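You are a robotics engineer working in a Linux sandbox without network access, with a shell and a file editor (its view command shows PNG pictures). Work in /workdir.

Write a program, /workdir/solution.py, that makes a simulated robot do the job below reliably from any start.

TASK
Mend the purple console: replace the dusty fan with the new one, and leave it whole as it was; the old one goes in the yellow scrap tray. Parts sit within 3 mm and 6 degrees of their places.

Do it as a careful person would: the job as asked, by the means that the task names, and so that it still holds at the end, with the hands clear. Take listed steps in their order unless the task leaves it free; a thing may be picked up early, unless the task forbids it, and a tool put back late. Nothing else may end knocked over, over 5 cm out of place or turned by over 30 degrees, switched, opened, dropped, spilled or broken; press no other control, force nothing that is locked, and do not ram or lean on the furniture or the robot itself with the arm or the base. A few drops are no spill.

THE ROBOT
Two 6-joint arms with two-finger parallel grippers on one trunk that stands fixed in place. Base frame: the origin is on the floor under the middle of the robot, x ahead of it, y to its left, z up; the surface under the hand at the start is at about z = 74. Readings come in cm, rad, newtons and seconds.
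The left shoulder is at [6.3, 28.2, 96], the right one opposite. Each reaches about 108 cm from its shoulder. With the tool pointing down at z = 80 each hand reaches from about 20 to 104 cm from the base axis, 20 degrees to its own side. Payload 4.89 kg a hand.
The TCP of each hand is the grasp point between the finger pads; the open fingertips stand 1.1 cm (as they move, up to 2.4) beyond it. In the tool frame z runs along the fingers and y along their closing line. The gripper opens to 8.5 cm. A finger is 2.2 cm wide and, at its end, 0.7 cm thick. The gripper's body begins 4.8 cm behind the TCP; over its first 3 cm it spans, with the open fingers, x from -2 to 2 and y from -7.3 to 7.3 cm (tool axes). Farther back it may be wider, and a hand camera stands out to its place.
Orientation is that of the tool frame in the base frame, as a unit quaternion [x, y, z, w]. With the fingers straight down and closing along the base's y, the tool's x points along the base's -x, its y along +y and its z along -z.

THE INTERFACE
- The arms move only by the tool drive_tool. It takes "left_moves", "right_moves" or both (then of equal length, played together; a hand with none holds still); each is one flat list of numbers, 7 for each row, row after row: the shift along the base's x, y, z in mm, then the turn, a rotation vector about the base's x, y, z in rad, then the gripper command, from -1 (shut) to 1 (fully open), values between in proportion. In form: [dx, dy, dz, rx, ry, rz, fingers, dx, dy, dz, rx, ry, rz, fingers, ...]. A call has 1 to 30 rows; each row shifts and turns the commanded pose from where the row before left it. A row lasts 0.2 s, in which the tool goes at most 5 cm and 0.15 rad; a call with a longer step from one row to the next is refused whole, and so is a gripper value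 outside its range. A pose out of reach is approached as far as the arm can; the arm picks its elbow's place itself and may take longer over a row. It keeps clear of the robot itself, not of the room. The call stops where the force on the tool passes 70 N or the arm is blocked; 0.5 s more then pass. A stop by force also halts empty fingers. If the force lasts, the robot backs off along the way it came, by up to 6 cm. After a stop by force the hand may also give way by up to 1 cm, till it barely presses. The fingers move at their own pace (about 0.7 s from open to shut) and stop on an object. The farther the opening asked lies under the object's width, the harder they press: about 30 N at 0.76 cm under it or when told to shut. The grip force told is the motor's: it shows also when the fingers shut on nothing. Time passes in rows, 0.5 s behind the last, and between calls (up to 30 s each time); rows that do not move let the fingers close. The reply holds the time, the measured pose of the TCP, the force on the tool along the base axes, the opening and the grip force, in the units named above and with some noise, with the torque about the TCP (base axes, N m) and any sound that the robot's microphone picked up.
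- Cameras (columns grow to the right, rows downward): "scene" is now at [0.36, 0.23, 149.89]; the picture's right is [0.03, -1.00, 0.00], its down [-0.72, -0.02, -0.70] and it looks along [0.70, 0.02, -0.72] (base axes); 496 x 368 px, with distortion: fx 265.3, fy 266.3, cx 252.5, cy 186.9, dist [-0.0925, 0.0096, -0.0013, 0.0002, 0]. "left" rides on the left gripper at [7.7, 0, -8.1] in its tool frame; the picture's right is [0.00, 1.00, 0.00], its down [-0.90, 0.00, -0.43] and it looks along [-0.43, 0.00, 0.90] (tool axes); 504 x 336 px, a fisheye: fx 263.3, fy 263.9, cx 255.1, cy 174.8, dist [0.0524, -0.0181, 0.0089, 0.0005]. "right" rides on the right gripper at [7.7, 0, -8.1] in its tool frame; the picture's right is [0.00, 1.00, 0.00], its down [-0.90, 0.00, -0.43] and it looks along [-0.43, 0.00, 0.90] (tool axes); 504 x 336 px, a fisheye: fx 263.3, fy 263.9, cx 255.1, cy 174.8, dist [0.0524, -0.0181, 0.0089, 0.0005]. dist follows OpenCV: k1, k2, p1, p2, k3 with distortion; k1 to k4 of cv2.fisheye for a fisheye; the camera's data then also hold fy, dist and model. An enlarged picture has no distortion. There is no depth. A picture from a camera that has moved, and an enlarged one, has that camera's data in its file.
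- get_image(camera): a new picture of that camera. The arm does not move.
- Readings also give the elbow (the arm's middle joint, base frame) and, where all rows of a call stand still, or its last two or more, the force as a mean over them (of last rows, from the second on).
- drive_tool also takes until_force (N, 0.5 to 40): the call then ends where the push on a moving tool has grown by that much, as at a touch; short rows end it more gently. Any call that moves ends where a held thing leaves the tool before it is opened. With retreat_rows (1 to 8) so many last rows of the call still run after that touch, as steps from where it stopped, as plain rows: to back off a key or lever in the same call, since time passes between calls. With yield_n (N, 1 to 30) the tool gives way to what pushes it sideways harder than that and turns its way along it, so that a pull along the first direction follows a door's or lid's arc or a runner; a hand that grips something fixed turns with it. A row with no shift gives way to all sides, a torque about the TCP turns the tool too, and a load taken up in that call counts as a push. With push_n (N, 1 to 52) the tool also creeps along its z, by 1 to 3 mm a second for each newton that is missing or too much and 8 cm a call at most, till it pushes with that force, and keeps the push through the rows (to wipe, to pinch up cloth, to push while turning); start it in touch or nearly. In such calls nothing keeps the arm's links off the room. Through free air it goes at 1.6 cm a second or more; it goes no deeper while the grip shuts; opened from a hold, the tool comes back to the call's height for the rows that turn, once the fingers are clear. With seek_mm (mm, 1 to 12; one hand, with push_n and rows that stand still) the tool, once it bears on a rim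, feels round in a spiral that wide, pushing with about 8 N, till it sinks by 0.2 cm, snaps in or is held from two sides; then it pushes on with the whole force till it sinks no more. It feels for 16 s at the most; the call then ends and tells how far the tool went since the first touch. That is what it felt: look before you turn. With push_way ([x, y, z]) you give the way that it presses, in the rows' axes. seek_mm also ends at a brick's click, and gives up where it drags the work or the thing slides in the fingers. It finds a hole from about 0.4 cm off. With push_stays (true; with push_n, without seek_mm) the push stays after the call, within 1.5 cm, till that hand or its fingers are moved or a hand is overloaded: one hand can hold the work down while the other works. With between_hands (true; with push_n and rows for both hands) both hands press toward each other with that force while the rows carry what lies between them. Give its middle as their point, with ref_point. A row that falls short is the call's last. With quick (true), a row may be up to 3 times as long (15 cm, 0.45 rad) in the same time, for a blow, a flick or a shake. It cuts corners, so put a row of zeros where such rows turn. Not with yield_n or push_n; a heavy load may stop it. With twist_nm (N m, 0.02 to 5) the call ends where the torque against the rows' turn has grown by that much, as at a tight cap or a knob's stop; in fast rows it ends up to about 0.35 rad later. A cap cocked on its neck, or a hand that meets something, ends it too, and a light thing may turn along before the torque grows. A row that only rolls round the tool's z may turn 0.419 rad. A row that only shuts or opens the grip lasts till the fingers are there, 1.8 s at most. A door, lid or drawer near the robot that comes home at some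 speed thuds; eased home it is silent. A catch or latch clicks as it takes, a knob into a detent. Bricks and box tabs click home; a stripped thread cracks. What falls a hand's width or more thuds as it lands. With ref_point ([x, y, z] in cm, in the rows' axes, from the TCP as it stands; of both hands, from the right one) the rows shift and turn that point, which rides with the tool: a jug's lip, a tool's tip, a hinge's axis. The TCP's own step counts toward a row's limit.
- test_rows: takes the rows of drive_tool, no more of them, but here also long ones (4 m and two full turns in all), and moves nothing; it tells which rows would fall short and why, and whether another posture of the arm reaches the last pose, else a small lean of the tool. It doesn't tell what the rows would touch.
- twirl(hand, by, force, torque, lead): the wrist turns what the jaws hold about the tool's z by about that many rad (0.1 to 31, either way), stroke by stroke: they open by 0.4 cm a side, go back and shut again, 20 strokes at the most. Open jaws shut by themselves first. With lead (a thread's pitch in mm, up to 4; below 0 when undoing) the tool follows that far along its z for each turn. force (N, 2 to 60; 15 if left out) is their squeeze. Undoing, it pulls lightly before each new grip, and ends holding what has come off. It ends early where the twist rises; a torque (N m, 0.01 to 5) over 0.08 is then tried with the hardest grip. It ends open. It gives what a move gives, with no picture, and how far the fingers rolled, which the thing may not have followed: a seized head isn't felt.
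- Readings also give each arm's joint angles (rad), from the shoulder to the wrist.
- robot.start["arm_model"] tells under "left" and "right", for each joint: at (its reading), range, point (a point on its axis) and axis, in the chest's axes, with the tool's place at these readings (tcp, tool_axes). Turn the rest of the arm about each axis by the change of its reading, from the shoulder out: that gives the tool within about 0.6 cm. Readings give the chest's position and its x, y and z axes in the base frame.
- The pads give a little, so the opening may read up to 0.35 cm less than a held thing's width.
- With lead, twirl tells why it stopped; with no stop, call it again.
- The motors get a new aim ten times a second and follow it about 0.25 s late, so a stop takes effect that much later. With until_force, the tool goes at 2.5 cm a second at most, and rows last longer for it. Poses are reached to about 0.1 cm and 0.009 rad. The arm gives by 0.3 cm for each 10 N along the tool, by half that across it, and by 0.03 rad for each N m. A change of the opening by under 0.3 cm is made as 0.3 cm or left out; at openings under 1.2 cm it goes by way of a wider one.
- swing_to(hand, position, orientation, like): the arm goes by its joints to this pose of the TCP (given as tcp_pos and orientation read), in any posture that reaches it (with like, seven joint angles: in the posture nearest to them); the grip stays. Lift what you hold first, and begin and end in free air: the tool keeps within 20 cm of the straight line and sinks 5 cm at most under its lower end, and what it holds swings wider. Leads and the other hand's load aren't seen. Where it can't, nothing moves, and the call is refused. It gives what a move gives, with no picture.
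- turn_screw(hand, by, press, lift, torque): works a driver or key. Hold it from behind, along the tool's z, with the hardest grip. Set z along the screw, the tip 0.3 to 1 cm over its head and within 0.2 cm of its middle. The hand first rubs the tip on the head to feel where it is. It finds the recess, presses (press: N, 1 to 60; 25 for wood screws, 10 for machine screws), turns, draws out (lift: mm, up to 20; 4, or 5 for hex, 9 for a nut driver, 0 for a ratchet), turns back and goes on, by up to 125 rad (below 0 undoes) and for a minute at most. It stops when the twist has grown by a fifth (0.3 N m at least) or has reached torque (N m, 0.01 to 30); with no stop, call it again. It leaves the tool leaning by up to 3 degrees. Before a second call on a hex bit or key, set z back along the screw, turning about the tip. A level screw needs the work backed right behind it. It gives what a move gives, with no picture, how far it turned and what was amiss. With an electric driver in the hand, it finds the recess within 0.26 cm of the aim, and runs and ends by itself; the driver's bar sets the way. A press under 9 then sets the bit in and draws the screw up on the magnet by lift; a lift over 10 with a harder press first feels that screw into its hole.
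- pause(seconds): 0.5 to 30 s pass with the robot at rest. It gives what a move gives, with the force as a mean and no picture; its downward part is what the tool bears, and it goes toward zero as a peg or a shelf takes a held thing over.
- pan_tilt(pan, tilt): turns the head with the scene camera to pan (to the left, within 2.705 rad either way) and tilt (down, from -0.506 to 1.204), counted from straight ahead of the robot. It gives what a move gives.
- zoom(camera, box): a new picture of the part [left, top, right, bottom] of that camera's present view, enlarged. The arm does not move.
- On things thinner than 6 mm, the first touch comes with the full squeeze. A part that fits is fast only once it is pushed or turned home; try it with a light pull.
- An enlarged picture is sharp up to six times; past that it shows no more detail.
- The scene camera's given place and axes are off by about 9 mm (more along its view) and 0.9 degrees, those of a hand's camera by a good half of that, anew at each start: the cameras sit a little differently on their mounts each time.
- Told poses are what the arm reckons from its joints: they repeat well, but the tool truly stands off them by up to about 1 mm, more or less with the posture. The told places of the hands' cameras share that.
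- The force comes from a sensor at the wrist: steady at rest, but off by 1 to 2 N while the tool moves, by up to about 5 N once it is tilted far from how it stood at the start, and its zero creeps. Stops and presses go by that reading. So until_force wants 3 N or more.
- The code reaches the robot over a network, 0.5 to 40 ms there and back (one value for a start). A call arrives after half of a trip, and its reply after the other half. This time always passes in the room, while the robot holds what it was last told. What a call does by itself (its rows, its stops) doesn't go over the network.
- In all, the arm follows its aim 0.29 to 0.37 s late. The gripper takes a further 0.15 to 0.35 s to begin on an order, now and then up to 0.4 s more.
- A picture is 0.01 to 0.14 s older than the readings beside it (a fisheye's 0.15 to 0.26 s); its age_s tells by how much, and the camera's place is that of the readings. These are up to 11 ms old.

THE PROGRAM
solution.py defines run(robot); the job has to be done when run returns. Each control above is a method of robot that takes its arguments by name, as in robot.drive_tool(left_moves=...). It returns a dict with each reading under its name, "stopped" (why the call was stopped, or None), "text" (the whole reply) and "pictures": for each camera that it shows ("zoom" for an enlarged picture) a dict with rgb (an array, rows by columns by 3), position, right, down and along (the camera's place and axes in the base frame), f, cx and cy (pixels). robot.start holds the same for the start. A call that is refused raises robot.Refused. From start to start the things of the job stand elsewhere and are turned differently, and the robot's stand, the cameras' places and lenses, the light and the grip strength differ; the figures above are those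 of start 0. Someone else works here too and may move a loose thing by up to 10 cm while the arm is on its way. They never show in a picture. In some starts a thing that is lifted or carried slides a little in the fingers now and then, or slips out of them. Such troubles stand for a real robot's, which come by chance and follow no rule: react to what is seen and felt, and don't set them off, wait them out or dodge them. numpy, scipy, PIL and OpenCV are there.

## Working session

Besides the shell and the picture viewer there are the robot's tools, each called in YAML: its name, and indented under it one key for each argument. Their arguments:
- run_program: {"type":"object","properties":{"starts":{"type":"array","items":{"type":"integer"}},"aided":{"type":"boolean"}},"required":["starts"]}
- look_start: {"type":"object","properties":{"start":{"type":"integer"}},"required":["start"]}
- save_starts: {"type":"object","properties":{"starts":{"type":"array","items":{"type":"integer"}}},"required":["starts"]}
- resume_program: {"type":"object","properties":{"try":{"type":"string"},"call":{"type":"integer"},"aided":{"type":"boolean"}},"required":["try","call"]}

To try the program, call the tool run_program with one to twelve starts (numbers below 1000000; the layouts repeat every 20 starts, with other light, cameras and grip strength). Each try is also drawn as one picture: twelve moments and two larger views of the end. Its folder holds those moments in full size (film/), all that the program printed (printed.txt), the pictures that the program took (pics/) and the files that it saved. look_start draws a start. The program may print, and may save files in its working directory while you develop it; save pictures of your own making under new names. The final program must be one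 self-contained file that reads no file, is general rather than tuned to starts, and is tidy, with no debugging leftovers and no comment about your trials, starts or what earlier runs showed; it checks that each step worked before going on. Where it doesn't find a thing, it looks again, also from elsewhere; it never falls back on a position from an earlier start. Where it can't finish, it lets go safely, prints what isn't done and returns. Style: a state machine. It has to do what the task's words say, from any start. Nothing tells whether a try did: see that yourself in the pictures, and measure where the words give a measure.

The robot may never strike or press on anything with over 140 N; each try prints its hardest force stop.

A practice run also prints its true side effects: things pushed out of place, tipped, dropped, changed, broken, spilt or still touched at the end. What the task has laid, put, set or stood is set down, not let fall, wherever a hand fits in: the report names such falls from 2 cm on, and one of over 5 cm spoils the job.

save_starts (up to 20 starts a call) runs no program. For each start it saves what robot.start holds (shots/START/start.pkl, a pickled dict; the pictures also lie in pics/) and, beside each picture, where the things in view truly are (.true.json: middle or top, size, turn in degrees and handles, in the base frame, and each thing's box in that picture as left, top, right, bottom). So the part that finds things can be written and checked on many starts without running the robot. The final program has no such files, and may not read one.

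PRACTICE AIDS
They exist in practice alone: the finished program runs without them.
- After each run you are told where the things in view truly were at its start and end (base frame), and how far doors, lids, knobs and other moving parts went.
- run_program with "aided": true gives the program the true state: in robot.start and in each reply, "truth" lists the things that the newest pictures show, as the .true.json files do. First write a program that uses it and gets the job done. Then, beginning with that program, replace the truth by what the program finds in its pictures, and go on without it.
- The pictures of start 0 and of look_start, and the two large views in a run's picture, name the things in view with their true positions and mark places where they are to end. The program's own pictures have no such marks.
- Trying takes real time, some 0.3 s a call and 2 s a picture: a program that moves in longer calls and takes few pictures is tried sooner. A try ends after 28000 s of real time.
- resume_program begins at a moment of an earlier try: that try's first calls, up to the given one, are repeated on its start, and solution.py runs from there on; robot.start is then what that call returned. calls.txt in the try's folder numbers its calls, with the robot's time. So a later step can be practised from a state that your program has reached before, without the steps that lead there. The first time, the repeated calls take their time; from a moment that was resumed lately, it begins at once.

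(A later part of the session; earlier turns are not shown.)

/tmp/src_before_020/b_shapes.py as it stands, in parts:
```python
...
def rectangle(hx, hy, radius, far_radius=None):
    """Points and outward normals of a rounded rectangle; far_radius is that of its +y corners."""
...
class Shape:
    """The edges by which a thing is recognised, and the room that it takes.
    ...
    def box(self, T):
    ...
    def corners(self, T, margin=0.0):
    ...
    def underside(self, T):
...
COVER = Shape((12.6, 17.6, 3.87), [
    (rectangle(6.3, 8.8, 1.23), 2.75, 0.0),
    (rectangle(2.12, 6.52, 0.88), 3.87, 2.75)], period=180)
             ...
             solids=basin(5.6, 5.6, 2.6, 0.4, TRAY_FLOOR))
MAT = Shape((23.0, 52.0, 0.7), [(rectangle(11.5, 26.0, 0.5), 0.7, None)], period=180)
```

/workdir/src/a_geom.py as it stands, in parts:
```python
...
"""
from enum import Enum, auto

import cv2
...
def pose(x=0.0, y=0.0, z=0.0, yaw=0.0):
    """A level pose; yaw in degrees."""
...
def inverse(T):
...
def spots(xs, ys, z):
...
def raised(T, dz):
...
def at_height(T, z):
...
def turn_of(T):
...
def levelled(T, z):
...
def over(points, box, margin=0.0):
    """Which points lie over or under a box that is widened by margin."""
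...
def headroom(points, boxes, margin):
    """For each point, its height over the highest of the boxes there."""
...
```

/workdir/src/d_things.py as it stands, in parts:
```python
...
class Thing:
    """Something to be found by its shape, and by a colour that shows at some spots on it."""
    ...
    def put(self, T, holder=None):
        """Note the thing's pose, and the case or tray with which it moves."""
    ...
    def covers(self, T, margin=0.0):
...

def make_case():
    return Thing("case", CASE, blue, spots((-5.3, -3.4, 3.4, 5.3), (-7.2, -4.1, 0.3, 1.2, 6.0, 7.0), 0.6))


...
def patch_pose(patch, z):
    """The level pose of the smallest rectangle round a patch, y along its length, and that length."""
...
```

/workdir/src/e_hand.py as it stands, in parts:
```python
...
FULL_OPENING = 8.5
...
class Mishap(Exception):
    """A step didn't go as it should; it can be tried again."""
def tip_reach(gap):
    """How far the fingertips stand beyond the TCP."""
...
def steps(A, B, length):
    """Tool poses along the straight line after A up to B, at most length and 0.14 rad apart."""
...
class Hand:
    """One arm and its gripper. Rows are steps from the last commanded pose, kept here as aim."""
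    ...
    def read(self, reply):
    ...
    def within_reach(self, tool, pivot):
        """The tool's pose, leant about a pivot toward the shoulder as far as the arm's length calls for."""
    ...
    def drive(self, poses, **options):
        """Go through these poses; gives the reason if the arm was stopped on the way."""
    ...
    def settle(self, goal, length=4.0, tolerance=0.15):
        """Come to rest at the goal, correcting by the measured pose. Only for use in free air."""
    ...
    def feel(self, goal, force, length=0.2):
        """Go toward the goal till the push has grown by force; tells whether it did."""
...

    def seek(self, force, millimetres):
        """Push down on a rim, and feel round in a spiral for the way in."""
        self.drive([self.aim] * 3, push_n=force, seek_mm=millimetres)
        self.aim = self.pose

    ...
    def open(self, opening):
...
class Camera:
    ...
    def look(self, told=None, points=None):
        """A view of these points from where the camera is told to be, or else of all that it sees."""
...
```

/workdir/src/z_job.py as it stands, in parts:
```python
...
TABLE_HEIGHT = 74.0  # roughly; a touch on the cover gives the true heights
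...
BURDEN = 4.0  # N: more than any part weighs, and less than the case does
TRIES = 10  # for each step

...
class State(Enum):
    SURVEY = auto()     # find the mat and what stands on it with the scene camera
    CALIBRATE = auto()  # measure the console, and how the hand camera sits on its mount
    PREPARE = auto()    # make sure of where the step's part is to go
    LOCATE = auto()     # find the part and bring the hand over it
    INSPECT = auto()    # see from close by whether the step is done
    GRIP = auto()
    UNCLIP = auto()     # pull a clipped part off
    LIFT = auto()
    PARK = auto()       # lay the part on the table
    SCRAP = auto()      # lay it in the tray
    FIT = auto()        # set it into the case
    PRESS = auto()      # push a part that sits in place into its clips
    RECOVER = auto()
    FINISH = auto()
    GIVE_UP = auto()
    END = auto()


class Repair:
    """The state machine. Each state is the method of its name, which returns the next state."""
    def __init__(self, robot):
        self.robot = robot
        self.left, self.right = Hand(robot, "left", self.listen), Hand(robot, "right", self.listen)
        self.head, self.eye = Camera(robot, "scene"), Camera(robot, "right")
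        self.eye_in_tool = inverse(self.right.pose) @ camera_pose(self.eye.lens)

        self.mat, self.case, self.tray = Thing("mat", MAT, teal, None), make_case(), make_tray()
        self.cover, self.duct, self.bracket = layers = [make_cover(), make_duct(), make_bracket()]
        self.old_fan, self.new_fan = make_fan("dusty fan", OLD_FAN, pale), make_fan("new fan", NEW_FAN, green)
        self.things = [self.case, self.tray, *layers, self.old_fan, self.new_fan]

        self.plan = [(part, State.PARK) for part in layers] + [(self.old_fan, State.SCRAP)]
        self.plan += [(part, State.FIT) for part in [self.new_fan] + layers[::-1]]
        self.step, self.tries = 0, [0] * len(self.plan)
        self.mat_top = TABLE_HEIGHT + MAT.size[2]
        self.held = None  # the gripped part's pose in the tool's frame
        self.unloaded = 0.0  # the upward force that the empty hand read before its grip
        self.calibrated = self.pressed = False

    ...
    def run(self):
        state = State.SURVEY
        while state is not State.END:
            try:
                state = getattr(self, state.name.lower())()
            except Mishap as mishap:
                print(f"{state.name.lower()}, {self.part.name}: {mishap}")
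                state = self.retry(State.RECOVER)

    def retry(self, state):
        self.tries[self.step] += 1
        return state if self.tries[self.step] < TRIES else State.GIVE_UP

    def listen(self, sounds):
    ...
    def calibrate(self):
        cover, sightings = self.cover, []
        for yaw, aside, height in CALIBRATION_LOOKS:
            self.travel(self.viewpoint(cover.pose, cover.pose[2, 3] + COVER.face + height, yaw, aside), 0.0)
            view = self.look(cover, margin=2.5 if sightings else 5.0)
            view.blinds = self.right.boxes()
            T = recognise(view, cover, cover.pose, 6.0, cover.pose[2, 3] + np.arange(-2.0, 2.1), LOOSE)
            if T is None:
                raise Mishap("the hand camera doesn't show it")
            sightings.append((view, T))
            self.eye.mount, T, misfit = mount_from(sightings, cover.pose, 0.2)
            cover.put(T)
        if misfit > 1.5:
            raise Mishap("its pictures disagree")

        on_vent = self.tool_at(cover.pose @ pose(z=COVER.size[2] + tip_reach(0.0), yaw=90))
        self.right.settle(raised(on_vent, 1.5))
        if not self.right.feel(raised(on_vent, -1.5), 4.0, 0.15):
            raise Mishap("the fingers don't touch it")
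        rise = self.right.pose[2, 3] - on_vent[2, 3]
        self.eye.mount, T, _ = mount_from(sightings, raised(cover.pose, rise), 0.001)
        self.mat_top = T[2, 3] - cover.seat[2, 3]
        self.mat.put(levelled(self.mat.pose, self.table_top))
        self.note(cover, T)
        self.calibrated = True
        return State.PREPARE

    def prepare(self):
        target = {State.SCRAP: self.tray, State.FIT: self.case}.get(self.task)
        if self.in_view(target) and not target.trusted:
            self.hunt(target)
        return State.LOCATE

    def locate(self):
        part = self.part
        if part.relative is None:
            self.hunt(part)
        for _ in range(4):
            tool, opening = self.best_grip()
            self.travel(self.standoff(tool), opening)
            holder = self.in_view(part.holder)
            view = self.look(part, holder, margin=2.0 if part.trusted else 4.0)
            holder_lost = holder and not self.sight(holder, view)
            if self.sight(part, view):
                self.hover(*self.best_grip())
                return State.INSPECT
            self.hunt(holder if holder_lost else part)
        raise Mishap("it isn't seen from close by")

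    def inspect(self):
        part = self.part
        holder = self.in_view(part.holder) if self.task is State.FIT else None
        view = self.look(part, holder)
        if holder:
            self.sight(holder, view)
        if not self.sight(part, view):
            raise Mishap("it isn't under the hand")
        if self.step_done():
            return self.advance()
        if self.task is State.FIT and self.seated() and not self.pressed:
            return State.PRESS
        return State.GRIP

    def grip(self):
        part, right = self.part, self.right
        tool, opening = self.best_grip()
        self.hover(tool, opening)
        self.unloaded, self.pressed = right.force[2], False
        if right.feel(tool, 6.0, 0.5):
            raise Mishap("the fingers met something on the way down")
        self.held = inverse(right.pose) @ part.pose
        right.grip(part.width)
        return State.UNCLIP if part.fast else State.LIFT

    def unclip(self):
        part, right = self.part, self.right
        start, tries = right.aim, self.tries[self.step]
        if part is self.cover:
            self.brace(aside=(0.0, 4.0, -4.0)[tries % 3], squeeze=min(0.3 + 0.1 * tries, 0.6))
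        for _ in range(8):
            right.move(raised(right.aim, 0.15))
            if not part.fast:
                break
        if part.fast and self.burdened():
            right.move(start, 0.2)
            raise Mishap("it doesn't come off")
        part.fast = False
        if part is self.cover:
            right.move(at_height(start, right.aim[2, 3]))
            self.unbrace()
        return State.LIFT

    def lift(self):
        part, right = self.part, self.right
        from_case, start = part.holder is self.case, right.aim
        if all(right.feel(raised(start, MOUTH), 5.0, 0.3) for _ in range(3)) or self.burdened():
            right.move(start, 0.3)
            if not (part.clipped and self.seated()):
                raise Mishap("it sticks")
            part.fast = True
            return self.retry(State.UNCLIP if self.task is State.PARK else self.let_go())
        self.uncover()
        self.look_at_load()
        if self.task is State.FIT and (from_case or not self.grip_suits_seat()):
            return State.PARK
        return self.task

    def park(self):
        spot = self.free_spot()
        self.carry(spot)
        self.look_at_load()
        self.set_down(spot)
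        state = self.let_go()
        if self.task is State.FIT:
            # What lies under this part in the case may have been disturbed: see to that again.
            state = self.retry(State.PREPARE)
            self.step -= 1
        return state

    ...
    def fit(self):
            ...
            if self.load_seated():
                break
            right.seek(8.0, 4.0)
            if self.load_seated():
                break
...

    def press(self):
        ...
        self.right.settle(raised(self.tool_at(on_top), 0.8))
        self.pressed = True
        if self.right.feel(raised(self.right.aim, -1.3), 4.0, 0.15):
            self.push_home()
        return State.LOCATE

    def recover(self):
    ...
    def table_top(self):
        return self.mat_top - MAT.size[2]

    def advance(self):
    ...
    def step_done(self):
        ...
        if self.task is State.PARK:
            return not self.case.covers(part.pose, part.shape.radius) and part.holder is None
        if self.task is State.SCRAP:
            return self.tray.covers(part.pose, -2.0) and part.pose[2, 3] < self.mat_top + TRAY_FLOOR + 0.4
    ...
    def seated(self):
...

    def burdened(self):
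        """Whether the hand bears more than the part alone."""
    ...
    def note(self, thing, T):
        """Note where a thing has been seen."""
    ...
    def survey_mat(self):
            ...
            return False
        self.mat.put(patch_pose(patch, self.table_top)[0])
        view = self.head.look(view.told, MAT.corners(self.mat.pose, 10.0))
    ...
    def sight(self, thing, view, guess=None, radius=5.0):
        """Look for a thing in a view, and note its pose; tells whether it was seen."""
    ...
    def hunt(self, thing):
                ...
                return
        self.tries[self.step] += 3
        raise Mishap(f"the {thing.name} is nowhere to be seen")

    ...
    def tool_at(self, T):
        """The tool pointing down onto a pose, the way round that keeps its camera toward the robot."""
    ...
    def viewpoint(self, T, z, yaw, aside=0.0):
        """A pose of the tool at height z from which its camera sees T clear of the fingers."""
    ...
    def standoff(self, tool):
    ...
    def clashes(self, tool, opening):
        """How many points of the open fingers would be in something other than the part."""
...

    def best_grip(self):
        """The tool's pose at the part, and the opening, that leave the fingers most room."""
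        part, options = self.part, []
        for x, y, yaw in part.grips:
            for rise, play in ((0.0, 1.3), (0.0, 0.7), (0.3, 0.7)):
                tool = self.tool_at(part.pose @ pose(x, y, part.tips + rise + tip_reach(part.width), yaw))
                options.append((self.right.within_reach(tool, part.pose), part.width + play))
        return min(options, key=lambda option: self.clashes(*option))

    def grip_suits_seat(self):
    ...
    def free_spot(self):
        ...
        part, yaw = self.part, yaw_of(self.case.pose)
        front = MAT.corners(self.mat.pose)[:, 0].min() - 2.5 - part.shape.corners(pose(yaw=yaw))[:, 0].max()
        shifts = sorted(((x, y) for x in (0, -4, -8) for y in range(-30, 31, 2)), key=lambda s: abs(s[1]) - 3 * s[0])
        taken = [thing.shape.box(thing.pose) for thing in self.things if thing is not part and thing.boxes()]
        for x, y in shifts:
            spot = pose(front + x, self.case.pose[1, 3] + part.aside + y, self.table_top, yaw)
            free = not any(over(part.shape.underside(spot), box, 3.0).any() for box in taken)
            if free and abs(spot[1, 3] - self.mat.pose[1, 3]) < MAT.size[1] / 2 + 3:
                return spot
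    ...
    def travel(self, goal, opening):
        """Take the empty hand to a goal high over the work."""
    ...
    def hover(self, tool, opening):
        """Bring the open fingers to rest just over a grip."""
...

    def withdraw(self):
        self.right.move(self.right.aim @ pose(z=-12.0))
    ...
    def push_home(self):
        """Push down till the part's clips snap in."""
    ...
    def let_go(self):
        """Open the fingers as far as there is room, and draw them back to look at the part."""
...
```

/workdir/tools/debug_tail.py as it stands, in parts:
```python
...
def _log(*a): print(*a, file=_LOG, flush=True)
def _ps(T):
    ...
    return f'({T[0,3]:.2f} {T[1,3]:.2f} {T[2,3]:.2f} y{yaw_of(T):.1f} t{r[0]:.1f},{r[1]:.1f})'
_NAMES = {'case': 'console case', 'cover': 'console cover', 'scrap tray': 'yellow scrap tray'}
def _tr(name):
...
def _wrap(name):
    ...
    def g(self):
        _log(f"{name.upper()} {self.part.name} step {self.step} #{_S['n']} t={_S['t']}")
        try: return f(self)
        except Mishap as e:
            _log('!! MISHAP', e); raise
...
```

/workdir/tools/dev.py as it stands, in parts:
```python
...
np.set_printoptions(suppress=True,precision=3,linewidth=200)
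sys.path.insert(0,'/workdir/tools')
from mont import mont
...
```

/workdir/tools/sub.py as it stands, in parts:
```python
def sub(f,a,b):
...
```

```bash
cd /workdir && for s in 8 9 16 18; do echo "=== $s"; grep -B2 -A16 -E "MISHAP" runs/021_start$s/log.txt | grep -E "MISHAP|see|left the|held" | cut -c1-165; done; grep -h "^   #" runs/021_start14/log.txt | awk 'NR%400==0' | cut -c1-120
```

```text
=== 8
   #231 305.2 r21  (42.65 -19.87 80.44 y89.8 t0.1,0.2) F [0.3, -0.6, 0.4] g 1.76 stopped in row 6 (right hand): the held thing left the tool; the commanded pose is n
!! MISHAP it is not between the fingers
  see p52 cover None  2.1s TRUE 42.7 -26.4 74.0 y0 t0
  see p53 cover (42.85 -26.31 73.95 y0.3 t-0.1,0.2) a=0.93 0.96/0.97/0.89/0.94 3.2s TRUE 42.7 -26.4 74.0 y0 t0
  see p54 cover (42.84 -26.29 73.99 y0.2 t0.1,-0.1) a=0.93 0.92/0.96/0.92/0.94 0.1s TRUE 42.7 -26.4 74.0 y0 t0
  see p55 cover (42.81 -26.28 73.98 y0.3 t0.1,-0.1) a=0.92 0.94/0.97/0.83/0.95 0.1s TRUE 42.7 -26.4 74.0 y0 t0
=== 9
   #67 91.8 r16  (57.24 -2.01 79.70 y90.0 t-0.2,-0.3) F [0.2, 0.4, 0.0] g 0.0 stopped in row 7 (right hand): the held thing left the tool; the commanded pose is now 
!! MISHAP it is not between the fingers
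  see p15 air duct None  2.4s TRUE 61.4 -1.7 74.7 y0 t26
  see p16 air duct (61.53 -1.63 76.04 y-0.1 t0.1,-25.5) a=0.88 0.99/0.99/0.99/0.82/0.89 3.5s TRUE 61.4 -1.7 74.7 y0 t26
  see p17 air duct (61.57 -1.64 76.01 y-0.1 t0.0,-26.2) a=0.93 0.99/0.97/0.97/0.90/0.93 0.1s TRUE 61.4 -1.7 74.7 y0 t26
=== 16
   #144 191.9 r15  (67.92 -12.73 82.77 y-14.9 t-0.2,-0.1) F [0.1, 0.0, -0.3] g 0.93 stopped in row 6 (right hand): the held thing left the tool; the commanded pose i
!! MISHAP it is not between the fingers
  see p31 new fan (66.84 -16.26 74.78 y93.7 t-0.1,0.1) a=0.92 0.97/0.86/0.99/1.00/0.97 1.8s TRUE 66.8 -16.2 74.7 y94 t0
  see p32 new fan (66.79 -16.21 74.77 y93.9 t0.0,-0.1) a=0.93 0.96/0.90/0.99/0.99/0.95 0.2s TRUE 66.8 -16.2 74.7 y94 t0
   #163 220.0 r12  (69.04 -12.13 82.75 y-19.8 t-0.1,-0.2) F [0.1, -0.5, -0.6] g 1.07 stopped in row 4 (right hand): the held thing left the tool; the commanded pose 
!! MISHAP it is not between the fingers
  see p34 new fan (66.89 -15.15 74.75 y87.8 t-0.3,0.1) a=0.95 0.93/0.96/0.98/0.99/0.95 1.9s TRUE 66.9 -15.1 74.7 y88 t0
  see p35 new fan (66.84 -15.10 74.77 y87.9 t-0.1,-0.0) a=0.94 0.95/0.91/0.99/0.99/0.94 0.1s TRUE 66.9 -15.1 74.7 y88 t0
   #260 346.4 r3  (48.97 -21.09 80.26 y90.0 t-0.2,-0.1) F [0.5, 0.5, -0.1] g 3.13 stopped in row 1 (right hand): the held thing left the tool; the commanded pose is 
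!! MISHAP it is not between the fingers
  see p57 cover (49.78 -21.06 74.00 y0.2 t0.2,0.0) a=0.94 0.94/0.95/0.95/0.93 0.1s TRUE 49.8 -21.0 74.0 y0 t0
  see p58 cover (49.78 -21.05 74.00 y0.2 t0.2,-0.1) a=0.94 0.94/0.96/0.91/0.96 0.2s TRUE 49.8 -21.0 74.0 y0 t0
=== 18
   #65 88.9 r17  (51.07 10.91 77.47 y89.6 t0.1,-0.4) F [-0.4, 0.3, 0.5] g 4.28 stopped in row 17 (right hand): the held thing left the tool; the commanded pose is no
!! MISHAP it is not between the fingers
  see p15 air duct (50.96 8.84 74.01 y0.0 t0.1,-0.1) a=0.92 0.96/0.97/0.99/0.89/0.95 2.3s TRUE 51.0 8.9 74.0 y0 t0
  see p16 air duct (50.92 8.84 74.06 y0.0 t0.1,-0.1) a=0.91 0.94/0.92/0.98/0.89/0.89 0.1s TRUE 51.0 8.9 74.0 y0 t0
   #224 293.2 r21  (64.16 -2.06 85.30 y89.1 t0.5,-0.2) F [-0.1, -0.2, -0.3] g 0.82 stopped in row 19 (right hand): the held thing left the tool; the commanded pose i
!! MISHAP it is not between the fingers
  see p52 cover (59.72 -1.61 76.04 y-1.9 t3.2,3.0) a=0.56 0.54/0.48/0.73/0.79 2.2s TRUE 60.1 -1.7 74.0 y-1 t18
  see p53 cover None  2.6s TRUE 60.1 -1.7 74.0 y-1 t18
!! MISHAP it isn't under the hand
  see p54 cover (60.15 -1.81 76.21 y-0.7 t-0.4,-7.5) a=0.63 0.54/0.74/0.62/0.89 2.6s TRUE 60.1 -1.7 74.0 y-1 t18
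  see p55 cover (60.65 -1.77 76.00 y-0.8 t0.2,-18.3) a=0.92 0.94/0.97/0.87/0.95 0.2s TRUE 60.1 -1.7 74.0 y-1 t18
   #489 542.0 r1  (53.00 -21.04 79.99 y90.1 t-0.5,0.0) F [-1.6, 0.3, 2.1] g 5.33  
   #975 1066.6 r2  (53.01 -21.12 80.79 y90.2 t-0.3,-0.3) F [-1.0, 0.3, 0.9] g 4.22  
   #1464 1591.6 r1  (52.96 -21.21 79.92 y90.8 t0.7,0.4) F [-1.3, 0.3, 2.2] g 5.33  
   #1953 2123.9 r2  (52.95 -21.20 80.96 y90.5 t0.2,-0.1) F [-0.5, -1.2, 2.4] g 4.22  
   #2444 2654.0 r14 {'until_force': 4.0} (52.92 -21.18 79.98 y89.8 t-0.2,-0.4) F [0.0, -1.5, 3.0] g 4.22 TOUCH 
   #2931 3181.1 r1  (52.98 -21.16 80.03 y90.6 t0.4,-0.6) F [-1.1, -2.3, 2.6] g 5.33  
   #3420 3707.7 r1  (53.01 -21.15 80.94 y90.0 t0.1,-0.1) F [-2.1, -1.4, 0.6] g 4.22  
   #3909 4235.0 r6 {'until_force': 6.0} (52.73 -21.09 79.62 y90.5 t-3.5,-0.6) F [-2.0, -1.2, 2.5] g 5.62  
   #4409 4813.9 r3  (55.26 11.30 79.24 y90.3 t0.2,-0.1) F [-3.6, -1.3, 3.9] g 7.1  
```

```bash
cd /workdir && grep -c seek runs/02[01]_*/log.txt; for d in runs/02[01]_*; do [ $d = runs/021_start14 ] && continue; grep -h -B8 "seek" $d/log.txt | grep -E "held|see" | cut -c1-150; done; grep -h -E "held p" runs/02[01]_*/log.txt | awk '{s=$0; sub(/.*slid \(/,"",s); split(s,a,/[ ,)]/); t1=a[5]; sub(/t/,"",t1); if (a[1]^2+a[2]^2+a[3]^2>0.09 || t1^2+a[6]^2>6) print}' | cut -c1-170 | head -20
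```

```text
runs/020_start10/log.txt:0
runs/020_start7/log.txt:2
runs/021_start1/log.txt:0
runs/021_start11/log.txt:1
runs/021_start13/log.txt:1
runs/021_start14/log.txt:0
runs/021_start15/log.txt:0
runs/021_start16/log.txt:0
runs/021_start18/log.txt:0
runs/021_start19/log.txt:1
runs/021_start3/log.txt:0
runs/021_start5/log.txt:2
runs/021_start8/log.txt:0
runs/021_start9/log.txt:1
  see p32 case (79.52 -2.21 74.70 y-0.1 t0.2,-0.0) a=0.79 0.85/0.97/0.71/0.98/0.80/0.91 0.1s TRUE 79.6 -2.0 74.7 y0 t0
  held p33 new fan (79.54 1.44 75.56 y-0.1 t0.7,-0.1) slid (-0.01 0.06 -0.06 y0.1 t0.5,-0.1) a=0.83 0.99/0.91/0.95/0.97/0.75 TRUE 79.6 1.6 75.5 y0 t0
  see p33 case (79.51 -2.21 74.68 y-0.1 t0.1,0.0) a=0.79 0.83/0.97/0.71/0.99/0.84/0.90 0.1s TRUE 79.6 -2.0 74.7 y0 t0
   #151 204.2 r3 {'push_n': 8.0, 'seek_mm': 4.0} (79.77 -0.77 78.19 y90.3 t0.2,-1.4) F [0.0, -2.1, 1.5] g 5.59 stopped in row 3 (right hand): it sank 
  see p40 case (79.67 -2.33 74.70 y0.2 t-0.0,-0.0) a=0.85 0.94/0.85/0.84/0.93/0.72 0.1s TRUE 79.7 -2.2 74.7 y0 t0
  held p41 fan bracket (79.66 1.30 77.56 y0.0 t0.0,0.2) slid (-0.03 0.00 -0.02 y0.0 t0.0,0.1) a=0.92 0.95/0.90/0.95 TRUE 79.7 1.4 77.6 y0 t0
  see p41 case (79.65 -2.34 74.71 y0.1 t-0.0,-0.0) a=0.86 0.94/0.86/0.85/0.92/0.74 0.1s TRUE 79.7 -2.2 74.7 y0 t0
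   #186 248.2 r3 {'push_n': 8.0, 'seek_mm': 4.0} (79.52 0.94 79.79 y-0.5 t0.6,-0.7) F [0.1, -0.6, 1.1] g 1.59 stopped in row 3 (right hand): it sank a
  see p46 case (69.79 -12.12 74.56 y-0.1 t0.0,0.1) a=0.83 0.83/0.96/0.81/0.97/0.62/0.87 0.1s TRUE 69.8 -12.1 74.7 y0 t0
  held p47 air duct (69.84 -12.12 78.35 y-0.2 t0.0,0.1) slid (-0.01 0.01 0.03 y0.0 t0.1,0.0) a=0.87 0.99/0.88/0.93/0.97/0.82 TRUE 69.8 -12.0 78.4 y0 t
  see p47 case (69.78 -12.13 74.59 y-0.1 t-0.0,0.1) a=0.77 0.85/0.96/0.72/0.97/0.59/0.86 0.1s TRUE 69.8 -12.1 74.7 y0 t0
   #210 279.1 r3 {'push_n': 8.0, 'seek_mm': 4.0} (69.67 -12.45 79.95 y89.6 t-0.4,-0.4) F [0.9, 0.4, 0.1] g 5.78 stopped in row 3 (right hand): it sank
  held p32 new fan (69.77 -3.89 76.37 y-0.3 t-0.0,-0.2) slid (0.02 -0.17 0.14 y0.2 t-0.6,-0.1) a=0.85 0.98/0.81/0.94/0.98/0.79 TRUE 69.7 -3.7 76.2 y0 
  see p32 case (69.79 -7.22 74.72 y-0.3 t0.2,0.0) a=0.75 0.80/0.96/0.65/0.98/0.81/0.88 0.2s TRUE 69.7 -7.1 74.7 y0 t0
  held p33 new fan (69.85 -3.49 75.68 y-0.5 t0.8,-0.2) slid (-0.04 0.14 -0.15 y-0.2 t0.9,0.1) a=0.82 0.99/0.87/0.94/0.98/0.74 TRUE 69.8 -3.4 75.6 y0 t
  see p33 case (69.76 -7.20 74.72 y-0.3 t0.2,0.0) a=0.72 0.80/0.96/0.60/0.98/0.81/0.87 0.1s TRUE 69.7 -7.1 74.7 y0 t0
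   #152 214.5 r3 {'push_n': 8.0, 'seek_mm': 4.0} (69.45 -5.61 78.20 y90.2 t-0.2,0.1) F [-0.1, 0.1, 0.5] g 5.6 stopped in row 3 (right hand): it sank a
  held p39 fan bracket (64.39 -3.54 78.16 y-0.4 t-0.0,0.5) slid (0.04 0.05 -0.02 y0.0 t0.0,-0.1) a=0.93 0.92/0.93/0.95 TRUE 64.5 -3.5 78.1 y0 t0
  see p39 case (64.44 -7.15 74.71 y-0.2 t-0.0,0.1) a=0.85 0.95/0.85/0.83/0.89/0.83 0.1s TRUE 64.5 -7.1 74.7 y0 t0
  held p40 fan bracket (64.46 -3.55 77.63 y-0.4 t-0.2,0.1) slid (-0.02 -0.02 0.02 y-0.0 t-0.0,0.2) a=0.94 0.94/0.93/0.95 TRUE 64.6 -3.5 77.5 y0 t1
  see p40 case (64.44 -7.15 74.71 y-0.2 t-0.0,0.1) a=0.85 0.95/0.84/0.84/0.91/0.78 0.1s TRUE 64.5 -7.1 74.7 y0 t0
   #173 229.7 r3 {'push_n': 8.0, 'seek_mm': 4.0} (64.35 -3.59 79.79 y-0.5 t0.5,-0.7) F [0.4, -0.2, 0.9] g 1.6 stopped in row 3 (right hand): it sank a
  see p32 case (64.59 3.15 74.63 y0.1 t0.1,-0.1) a=0.70 0.76/0.96/0.58/0.97/0.77/0.87 1.1s TRUE 64.6 3.0 74.7 y0 t0
  held p33 new fan (64.61 6.76 75.50 y0.3 t0.3,-0.2) slid (0.06 -0.01 0.01 y0.0 t0.3,-0.1) a=0.85 0.98/0.87/0.95/0.97/0.78 TRUE 64.6 6.6 75.6 y0 t0
  see p33 case (64.59 3.15 74.64 y0.1 t0.1,-0.0) a=0.70 0.76/0.95/0.58/0.97/0.79/0.86 0.1s TRUE 64.6 3.0 74.7 y0 t0
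   #147 222.1 r3 {'push_n': 8.0, 'seek_mm': 4.0} (64.37 4.60 78.08 y92.3 t0.1,-0.2) F [2.8, 4.1, 6.4] g 5.6  ['the right tool went since the first tou
  held p40 fan bracket (64.24 6.87 78.03 y1.6 t0.1,0.3) slid (-0.03 0.04 -0.04 y0.1 t0.0,0.1) a=0.93 0.94/0.92/0.94 TRUE 64.3 6.7 78.0 y2 t1
  see p40 case (64.40 3.28 74.60 y1.6 t-0.0,0.0) a=0.77 0.90/0.74/0.77/0.84/0.61 0.1s TRUE 64.4 3.1 74.7 y1 t0
  held p41 fan bracket (64.34 6.89 77.63 y1.6 t0.1,-0.2) slid (0.02 -0.00 0.02 y-0.0 t0.0,-0.0) a=0.93 0.94/0.92/0.95 TRUE 64.4 6.7 77.6 y2 t1
  see p41 case (64.41 3.30 74.61 y1.6 t-0.0,0.1) a=0.83 0.90/0.74/0.90/0.86/0.62 0.1s TRUE 64.4 3.1 74.7 y1 t0
   #178 264.9 r3 {'push_n': 8.0, 'seek_mm': 4.0} (64.38 6.68 79.67 y1.0 t0.6,-1.5) F [0.2, -0.8, 1.3] g 1.59 stopped in row 3 (right hand): it sank an
  held p44 fan bracket (69.62 1.67 78.09 y0.1 t0.2,0.0) slid (0.03 0.01 -0.04 y0.0 t0.0,-0.2) a=0.94 0.94/0.94/0.94 TRUE 69.7 1.6 78.0 y0 t1
  see p44 case (69.59 -1.94 74.71 y-0.1 t-0.0,0.1) a=0.86 0.95/0.86/0.85/0.94/0.82 0.1s TRUE 69.6 -2.0 74.7 y0 t0
  held p45 fan bracket (69.57 1.70 77.67 y-0.3 t0.2,-0.1) slid (0.06 0.01 -0.03 y0.1 t0.0,-0.1) a=0.93 0.92/0.93/0.95 TRUE 69.6 1.6 77.6 y0 t1
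  see p45 case (69.59 -1.91 74.71 y-0.1 t-0.0,0.0) a=0.86 0.95/0.83/0.84/0.94/0.82 0.1s TRUE 69.6 -2.0 74.7 y0 t0
   #200 274.9 r3 {'push_n': 8.0, 'seek_mm': 4.0} (69.58 1.54 79.78 y-0.3 t0.9,-1.0) F [-0.8, -0.8, 2.0] g 1.6 stopped in row 3 (right hand): it sank a
  held p15 air duct (62.04 5.95 74.87 y-0.1 t1.4,-0.3) slid (0.01 0.15 -0.29 y0.2 t1.4,-0.0) a=0.87 0.99/0.93/0.98/0.97/0.81 TRUE 62.0 6.0 74.6 y0 t2
  held p52 cover (52.82 -21.11 75.00 y0.9 t-0.3,0.7) slid (0.00 -0.03 -0.64 y0.6 t-0.3,0.4) a=0.92 0.95/0.97/0.93/0.90 TRUE 52.9 -21.0 74.8 y1 t1
  held p51 air duct (69.63 -2.02 79.51 y0.2 t3.9,0.5) slid (-0.01 0.05 -0.30 y0.2 t3.8,0.5) a=0.90 0.99/0.91/0.99/0.91/0.86 TRUE 69.6 -2.0 78.9 y0 t4
  held p31 new fan (69.45 1.35 79.73 y0.0 t-2.8,0.1) slid (-0.02 -0.09 -0.12 y0.1 t-3.0,-0.2) a=0.84 0.99/0.90/0.96/0.99/0.76 TRUE 69.5 1.4 79.6 y0 t3
  held p45 air duct (69.42 -2.04 79.39 y-0.5 t3.9,0.7) slid (-0.02 0.06 -0.38 y-0.3 t3.9,0.7) a=0.92 0.99/0.92/0.99/0.91/0.89 TRUE 69.5 -2.0 78.7 y-1 t4
  held p10 cover (43.93 -15.91 74.55 y-0.0 t0.5,0.2) slid (0.05 -0.03 -0.59 y-0.2 t0.2,-0.1) a=0.83 0.91/0.94/0.79/0.80 TRUE 43.9 -16.0 74.5 y0 t0
  held p54 cover (64.55 3.28 79.33 y1.4 t-0.0,0.3) slid (-0.03 0.04 -0.60 y0.1 t0.3,0.2) a=0.82 0.82/0.92/0.87/0.79 TRUE 64.6 3.1 79.3 y1 t0
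  held p10 cover (42.64 -30.90 74.52 y-0.2 t0.1,0.0) slid (-0.01 -0.02 -0.62 y-0.2 t0.0,0.0) a=0.90 0.94/0.97/0.83/0.90 TRUE 42.5 -31.0 74.5 y0 t0
```

```bash
cd /workdir && cat > /tmp/x.py <<'EOF'
import sys; sys.path.insert(0,'/workdir/tools')
from sub import sub
f='z_job.py'
sub('a_geom.py','''from enum import Enum, auto
''','''from collections import Counter
from enum import Enum, auto
''')
sub('b_shapes.py','''MAT = Shape((23.0, 52.0, 0.7), [(rectangle(11.5, 26.0, 0.5), 0.7, None)], period=180)''',
'''MAT_THICKNESS = 0.7
MAT = Shape((23.0, 52.0, 0.0), [(rectangle(11.5, 26.0, 0.5), 0.0, None)], period=180)  # its top alone''')
sub('d_things.py','''def make_case():''','''def make_mat():
    return Thing("mat", MAT, teal, spots((-9.0, 9.0), (-20.0, -10.0, 0.0, 10.0, 20.0), 0.0))


def make_case():''')
sub(f,'''Thing("mat", MAT, teal, None), make_case()''','''make_mat(), make_case()''')
sub(f,'''TRIES = 10  # for each step''','''TRIES = 10  # how often each step may grip, drag, unclip or recover''')
sub(f,'''    GRIP = auto()
''','''    DRAG = auto()       # slide a part away from what leaves no room for the fingers
    GRIP = auto()
''')
sub(f,'''        self.step, self.tries = 0, [0] * len(self.plan)
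        self.mat_top = TABLE_HEIGHT + MAT.size[2]
''','''        self.step, self.tries = 0, Counter()
        self.mat_top = TABLE_HEIGHT + MAT_THICKNESS
''')
sub(f,'''                state = self.retry(State.RECOVER)

    def retry(self, state):
        self.tries[self.step] += 1
        return state if self.tries[self.step] < TRIES else State.GIVE_UP
''','''                state = State.RECOVER
            if state in (State.GRIP, State.DRAG, State.UNCLIP, State.RECOVER):
                self.tries[self.step, state] += 1
                if self.tries[self.step, state] > TRIES:
                    state = State.GIVE_UP
''')
sub(f,'''        cover, sightings = self.cover, []
''','''        cover, surveyed, sightings = self.cover, self.cover.pose, []
''')
sub(f,'''        self.mat.put(levelled(self.mat.pose, self.table_top))
        self.note(cover, T)
        self.calibrated = True
''','''        self.note(cover, T)
        self.calibrated = True

        # The scene camera has misplaced the other things by about as much as the cover.
        for thing in (self.mat, self.tray, self.new_fan):
            if thing.relative is not None:
                thing.put(at_height(pose(*(T - surveyed)[:2, 3]) @ thing.pose, self.mat_top))
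        self.travel(self.viewpoint(self.mat.pose, self.mat_top + 22.0, 0), 0.0)
        self.sight(self.mat, self.look(self.mat))
''')
sub(f,'''            tool, opening = self.best_grip()
            self.travel(self.standoff(tool), opening)
''','''            tool, opening = self.best_grip(part.pose)
            self.travel(self.standoff(tool), opening)
''')
sub(f,'''self.hover(*self.best_grip())''','''self.hover(*self.best_grip(part.pose))''')
sub(f,'''            return State.PRESS
        return State.GRIP

    def grip(self):
        part, right = self.part, self.right
        tool, opening = self.best_grip()
''','''            return State.PRESS
        return State.GRIP if self.way_out() is None else State.DRAG

    def drag(self):
        right, shift = self.right, self.way_out()
        self.touch_part()
        right.push(steps(right.aim, shift @ right.aim, 0.4), 5.0)
        self.note(self.part, shift @ self.part.pose)
        return State.LOCATE

    def grip(self):
        part, right = self.part, self.right
        tool, opening = self.best_grip(part.pose)
''')
sub(f,'''right.aim, self.tries[self.step]
''','''right.aim, self.tries[self.step, State.UNCLIP] - 1
''')
sub(f,'''            return self.retry(State.UNCLIP if self.task is State.PARK else self.let_go())''','''            return State.UNCLIP if self.task is State.PARK else self.let_go()''')
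sub(f,'''            state = self.retry(State.PREPARE)
            self.step -= 1
''','''            self.step, state = self.step - 1, State.PREPARE
''')
sub(f,'''            right.seek(8.0, 4.0)
''','''            right.push([right.aim] * 3, 8.0, seek_mm=4.0)
''')
sub('e_hand.py','''    def seek(self, force, millimetres):
        """Push down on a rim, and feel round in a spiral for the way in."""
        self.drive([self.aim] * 3, push_n=force, seek_mm=millimetres)
''','''    def push(self, poses, force, **options):
        """Go through these poses while pushing along the tool."""
        self.drive(poses, push_n=force, **options)
''')
sub(f,'''        part = self.part
        on_top = part.pose @ pose(z=part.shape.size[2] + tip_reach(0.0), yaw=part.grips[0][2])
        self.right.open(0.0)
        self.right.settle(raised(self.tool_at(on_top), 0.8))
        self.pressed = True
        if self.right.feel(raised(self.right.aim, -1.3), 4.0, 0.15):
            self.push_home()
        return State.LOCATE
''','''        self.pressed = True
        self.touch_part()
        self.push_home()
        return State.LOCATE
''')
sub(f,'''        on_vent = self.tool_at(cover.pose @ pose(z=COVER.size[2] + tip_reach(0.0), yaw=90))
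        self.right.settle(raised(on_vent, 1.5))
        if not self.right.feel(raised(on_vent, -1.5), 4.0, 0.15):
            raise Mishap("the fingers don't touch it")
        rise = self.right.pose[2, 3] - on_vent[2, 3]
''','''        rise = self.touch_part()
''')
sub(f,'''    def withdraw(self):''','''    def touch_part(self):
        """Set the shut fingertips on the part's middle; gives how much higher it is than it was seen."""
        part, right = self.part, self.right
        tool = self.tool_at(part.pose @ pose(z=part.shape.size[2] + tip_reach(0.0), yaw=part.grips[0][2]))
        tool = right.within_reach(tool, part.pose)
        right.open(0.0)
        right.settle(tool @ pose(z=-1.5))
        if not right.feel(tool @ pose(z=1.5), 4.0, 0.15):
            raise Mishap("the fingers don't touch it")
        return right.pose[2, 3] - tool[2, 3]

    def withdraw(self):''')
sub(f,'''        return self.mat_top - MAT.size[2]
''','''        return self.mat_top - MAT_THICKNESS
''')
sub(f,'''            return not self.case.covers(part.pose, part.shape.radius) and part.holder is None
''','''            return self.clear_of([self.case, self.tray], part.pose)
''')
sub(f,'''    def burdened(self):''','''    def clear_of(self, things, T):
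        """Whether the part, lying at T, leaves room for the fingers between itself and these things."""
        boxes = [t.shape.box(t.pose) for t in things if t is not self.part and t.relative is not None]
        return not any(over(self.part.shape.underside(T), box, 3.0).any() for box in boxes)

    def burdened(self):''')
sub(f,'''patch_pose(patch, self.table_top)[0])''','''patch_pose(patch, self.mat_top)[0])''')
sub(f,'''        self.tries[self.step] += 3
''','''        self.tries[self.step, State.RECOVER] += 3
''')
sub(f,'''    def best_grip(self):
        """The tool's pose at the part, and the opening, that leave the fingers most room."""
        part, options = self.part, []
        for x, y, yaw in part.grips:
            for rise, play in ((0.0, 1.3), (0.0, 0.7), (0.3, 0.7)):
                tool = self.tool_at(part.pose @ pose(x, y, part.tips + rise + tip_reach(part.width), yaw))
                options.append((self.right.within_reach(tool, part.pose), part.width + play))
        return min(options, key=lambda option: self.clashes(*option))
''','''    def best_grip(self, T):
        """The tool's pose and the opening that leave the fingers most room at the part, if it lies at T."""
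        part, options = self.part, []
        for x, y, yaw in part.grips:
            for rise, play in ((0.0, 1.3), (0.0, 0.7), (0.3, 0.7)):
                tool = self.tool_at(T @ pose(x, y, part.tips + rise + tip_reach(part.width), yaw))
                options.append((self.right.within_reach(tool, T), part.width + play))
        return min(options, key=lambda option: self.clashes(*option))

    def way_out(self):
        """For a loose part that the fingers can't get at, a short shift that is free and gives them room."""
        part, obstacles = self.part, self.obstacles()
        if part.fast or self.seated() or not self.clashes(*self.best_grip(part.pose)):
            return None

        def blocked(T):
            return np.sum(headroom(part.shape.underside(T), obstacles, 0.0) < -0.3)

        for length in (1.5, 3.0):
            for angle in np.radians((180, 0, 90, 270, 135, 225, 45, 315)):
                shift = pose(length * np.cos(angle), length * np.sin(angle))
                T = shift @ part.pose
                if blocked(T) <= blocked(part.pose) and not self.clashes(*self.best_grip(T)):
                    return shift
        return None
''')
sub(f,'''.min() - 2.5 - part''','''.min() - 3.0 - part''')
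sub(f,'''        taken = [thing.shape.box(thing.pose) for thing in self.things if thing is not part and thing.boxes()]
''','')
sub(f,'''            free = not any(over(part.shape.underside(spot), box, 3.0).any() for box in taken)
            if free and abs(''','''            if self.clear_of(self.things, spot) and abs(''')
EOF
python3 /tmp/x.py && cat > tools/drop_tail.py <<'EOF'

# ===== practice-only: let parts fall on the way, to exercise the recovery =====
import random as _rnd, os as _os
_R = _rnd.Random(_os.urandom(8)); _D = dict(job=None, count=Counter())
_carry, _follow = Repair.carry, Hand.follow
def _carry2(self, goal):
    _D['job'] = self
    try: return _carry(self, goal)
    finally: _D['job'] = None
Repair.carry = _carry2
def _follow2(self, poses):
    job = _D['job']
    if job is None or len(poses) < 5 or _D['count'][job.step] >= DROPS.get(job.part.name, 0): return _follow(self, poses)
    part = job.part; edge = MAT.corners(job.mat.pose)[:, 0].min(); w = []
    for T in poses[:28]:
        U = part.shape.underside(T @ job.held)
        risky = any(over(U, t.shape.box(t.pose), 1.5).any() for t in (job.case, job.tray))
        w.append(1.0 * risky + 0.6 * (U[:, 0].min() - 1.5 < edge < U[:, 0].max() + 1.5) + 1e-6)
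    if max(w) < 0.1: return _follow(self, poses)
    k = _R.choices(range(len(w)), w)[0]; _D['count'][job.step] += 1
    rows, aim = [], self.aim
    for i, T in enumerate(poses[:k + 3]):
        rows += [*10 * (T[:3, 3] - aim[:3, 3]), *turn_of(T @ inverse(aim)), -1 if i < k else 2 * (part.width + 1.0) / FULL_OPENING - 1]; aim = T
    _log('DROP', part.name, 'at', _ps(poses[k] @ job.held), 'case', _ps(job.case.pose))
    self.read(self.robot.drive_tool(right_moves=[float(v) for v in rows[:210]])); self.aim = self.pose
    self.read(self.robot.drive_tool(right_moves=[0, 0, 0, 0, 0, 0, -1.0]))
    raise Mishap('induced drop')
Hand.follow = _follow2
DROPS = {'cover': 1, 'air duct': 1, 'fan bracket': 2, 'dusty fan': 2, 'new fan': 2}
EOF
cat > tools/build.py <<'EOF'
import glob,sys
s=''.join(open(f).read() for f in sorted(glob.glob('/workdir/src/[a-z]_*.py')))
for a in sys.argv[1:]: s+=open(f'/workdir/tools/{a}_tail.py').read()
compile(s,'solution.py','exec')
open('/workdir/solution.py','w').write(s); print(len(s.splitlines()),'lines')
EOF
python3 - <<'EOF'
import sys; sys.path.insert(0,'/workdir/tools')
from sub import sub
sub('/workdir/tools/debug_tail.py',"'scrap tray': 'yellow scrap tray'}","'scrap tray': 'yellow scrap tray', 'mat': 'work tray'}")
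sub('/workdir/tools/debug_tail.py',"        try: return f(self)\n","        if _S['t'] > 1300: raise RuntimeError('practice time limit')\n        try: return f(self)\n")
EOF
python3 tools/build.py debug drop; grep -n "MAT.size\[2\]" src/*.py; awk 'length>120{print FILENAME": "FNR}' src/*.py; head -30 tools/dev.py
```

```text
1572 lines
import sys,pickle,glob,json,os,time
import numpy as np, cv2
np.set_printoptions(suppress=True,precision=3,linewidth=200)
sys.path.insert(0,'/workdir/tools')
from mont import mont
for f in sorted(glob.glob('/workdir/src/[a-z]_*.py')): exec(compile(open(f).read(),f,'exec'))
def fingers0(tool,gap):
    tip=np.interp(gap,[0,4,6,8.5],[2.42,2.26,1.9,1.1]); h=gap/2
    b=[(tool,np.array([-3,-8,-20]),np.array([3,8,-4.6]))]
    for s in (1,-1):
        lo,hi=sorted((s*(h-0.05),s*(h+1.5)));b.append((tool,np.array([-1.25,lo,tip-4]),np.array([1.25,hi,tip+.1])))
        lo,hi=sorted((s*(h-0.05),s*8));b.append((tool,np.array([-2,lo,-6]),np.array([2,hi,tip-3.4])))
    return b
def load0(f,mount=np.eye(4),gap=8.5):
    d=pickle.load(open(f,'rb')); T=np.eye(4); T[:3,:3]=Rotation.from_quat(d['quat']).as_matrix(); T[:3,3]=d['pos']
    v=View(d['pic'],mount); v.blinds=fingers0(T,gap); v.tool=T; v.truth={t['name']:t for t in d['truth'] or []}; v.rgb=np.asarray(d['pic']['rgb'],np.float32)
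    return v
def draw(v,items,scale=1.5,gain=1.0):
    im=cv2.resize(np.clip(v.rgb*gain,0,255).astype(np.uint8),None,fx=scale,fy=scale,interpolation=cv2.INTER_CUBIC)
    for sh,T in items:
        if T is None: continue
        m=Match(v,sh,T,2.5); h=(np.abs(m.errors(v,T))<1)&(m.firmness>0.1)
        for p,k in zip(v.project(carried(T,m.points)),h):
            cv2.circle(im,tuple(np.round(((p+.5)*scale-.5)*16).astype(int)),int(16*0.6*scale),(0,255,0) if k else (255,0,0),-1,cv2.LINE_AA,4)
    return im
def ortho(v,T,z,hx,hy,res=60):
    xs=np.arange(-hx,hx,1/res); ys=np.arange(-hy,hy,1/res)
    X,Y=np.meshgrid(xs,ys,indexing='ij')
    P=carried(T,np.stack([X,Y,np.full_like(X,z)],-1))
    return sample(v.rgb,v.project(P))
```

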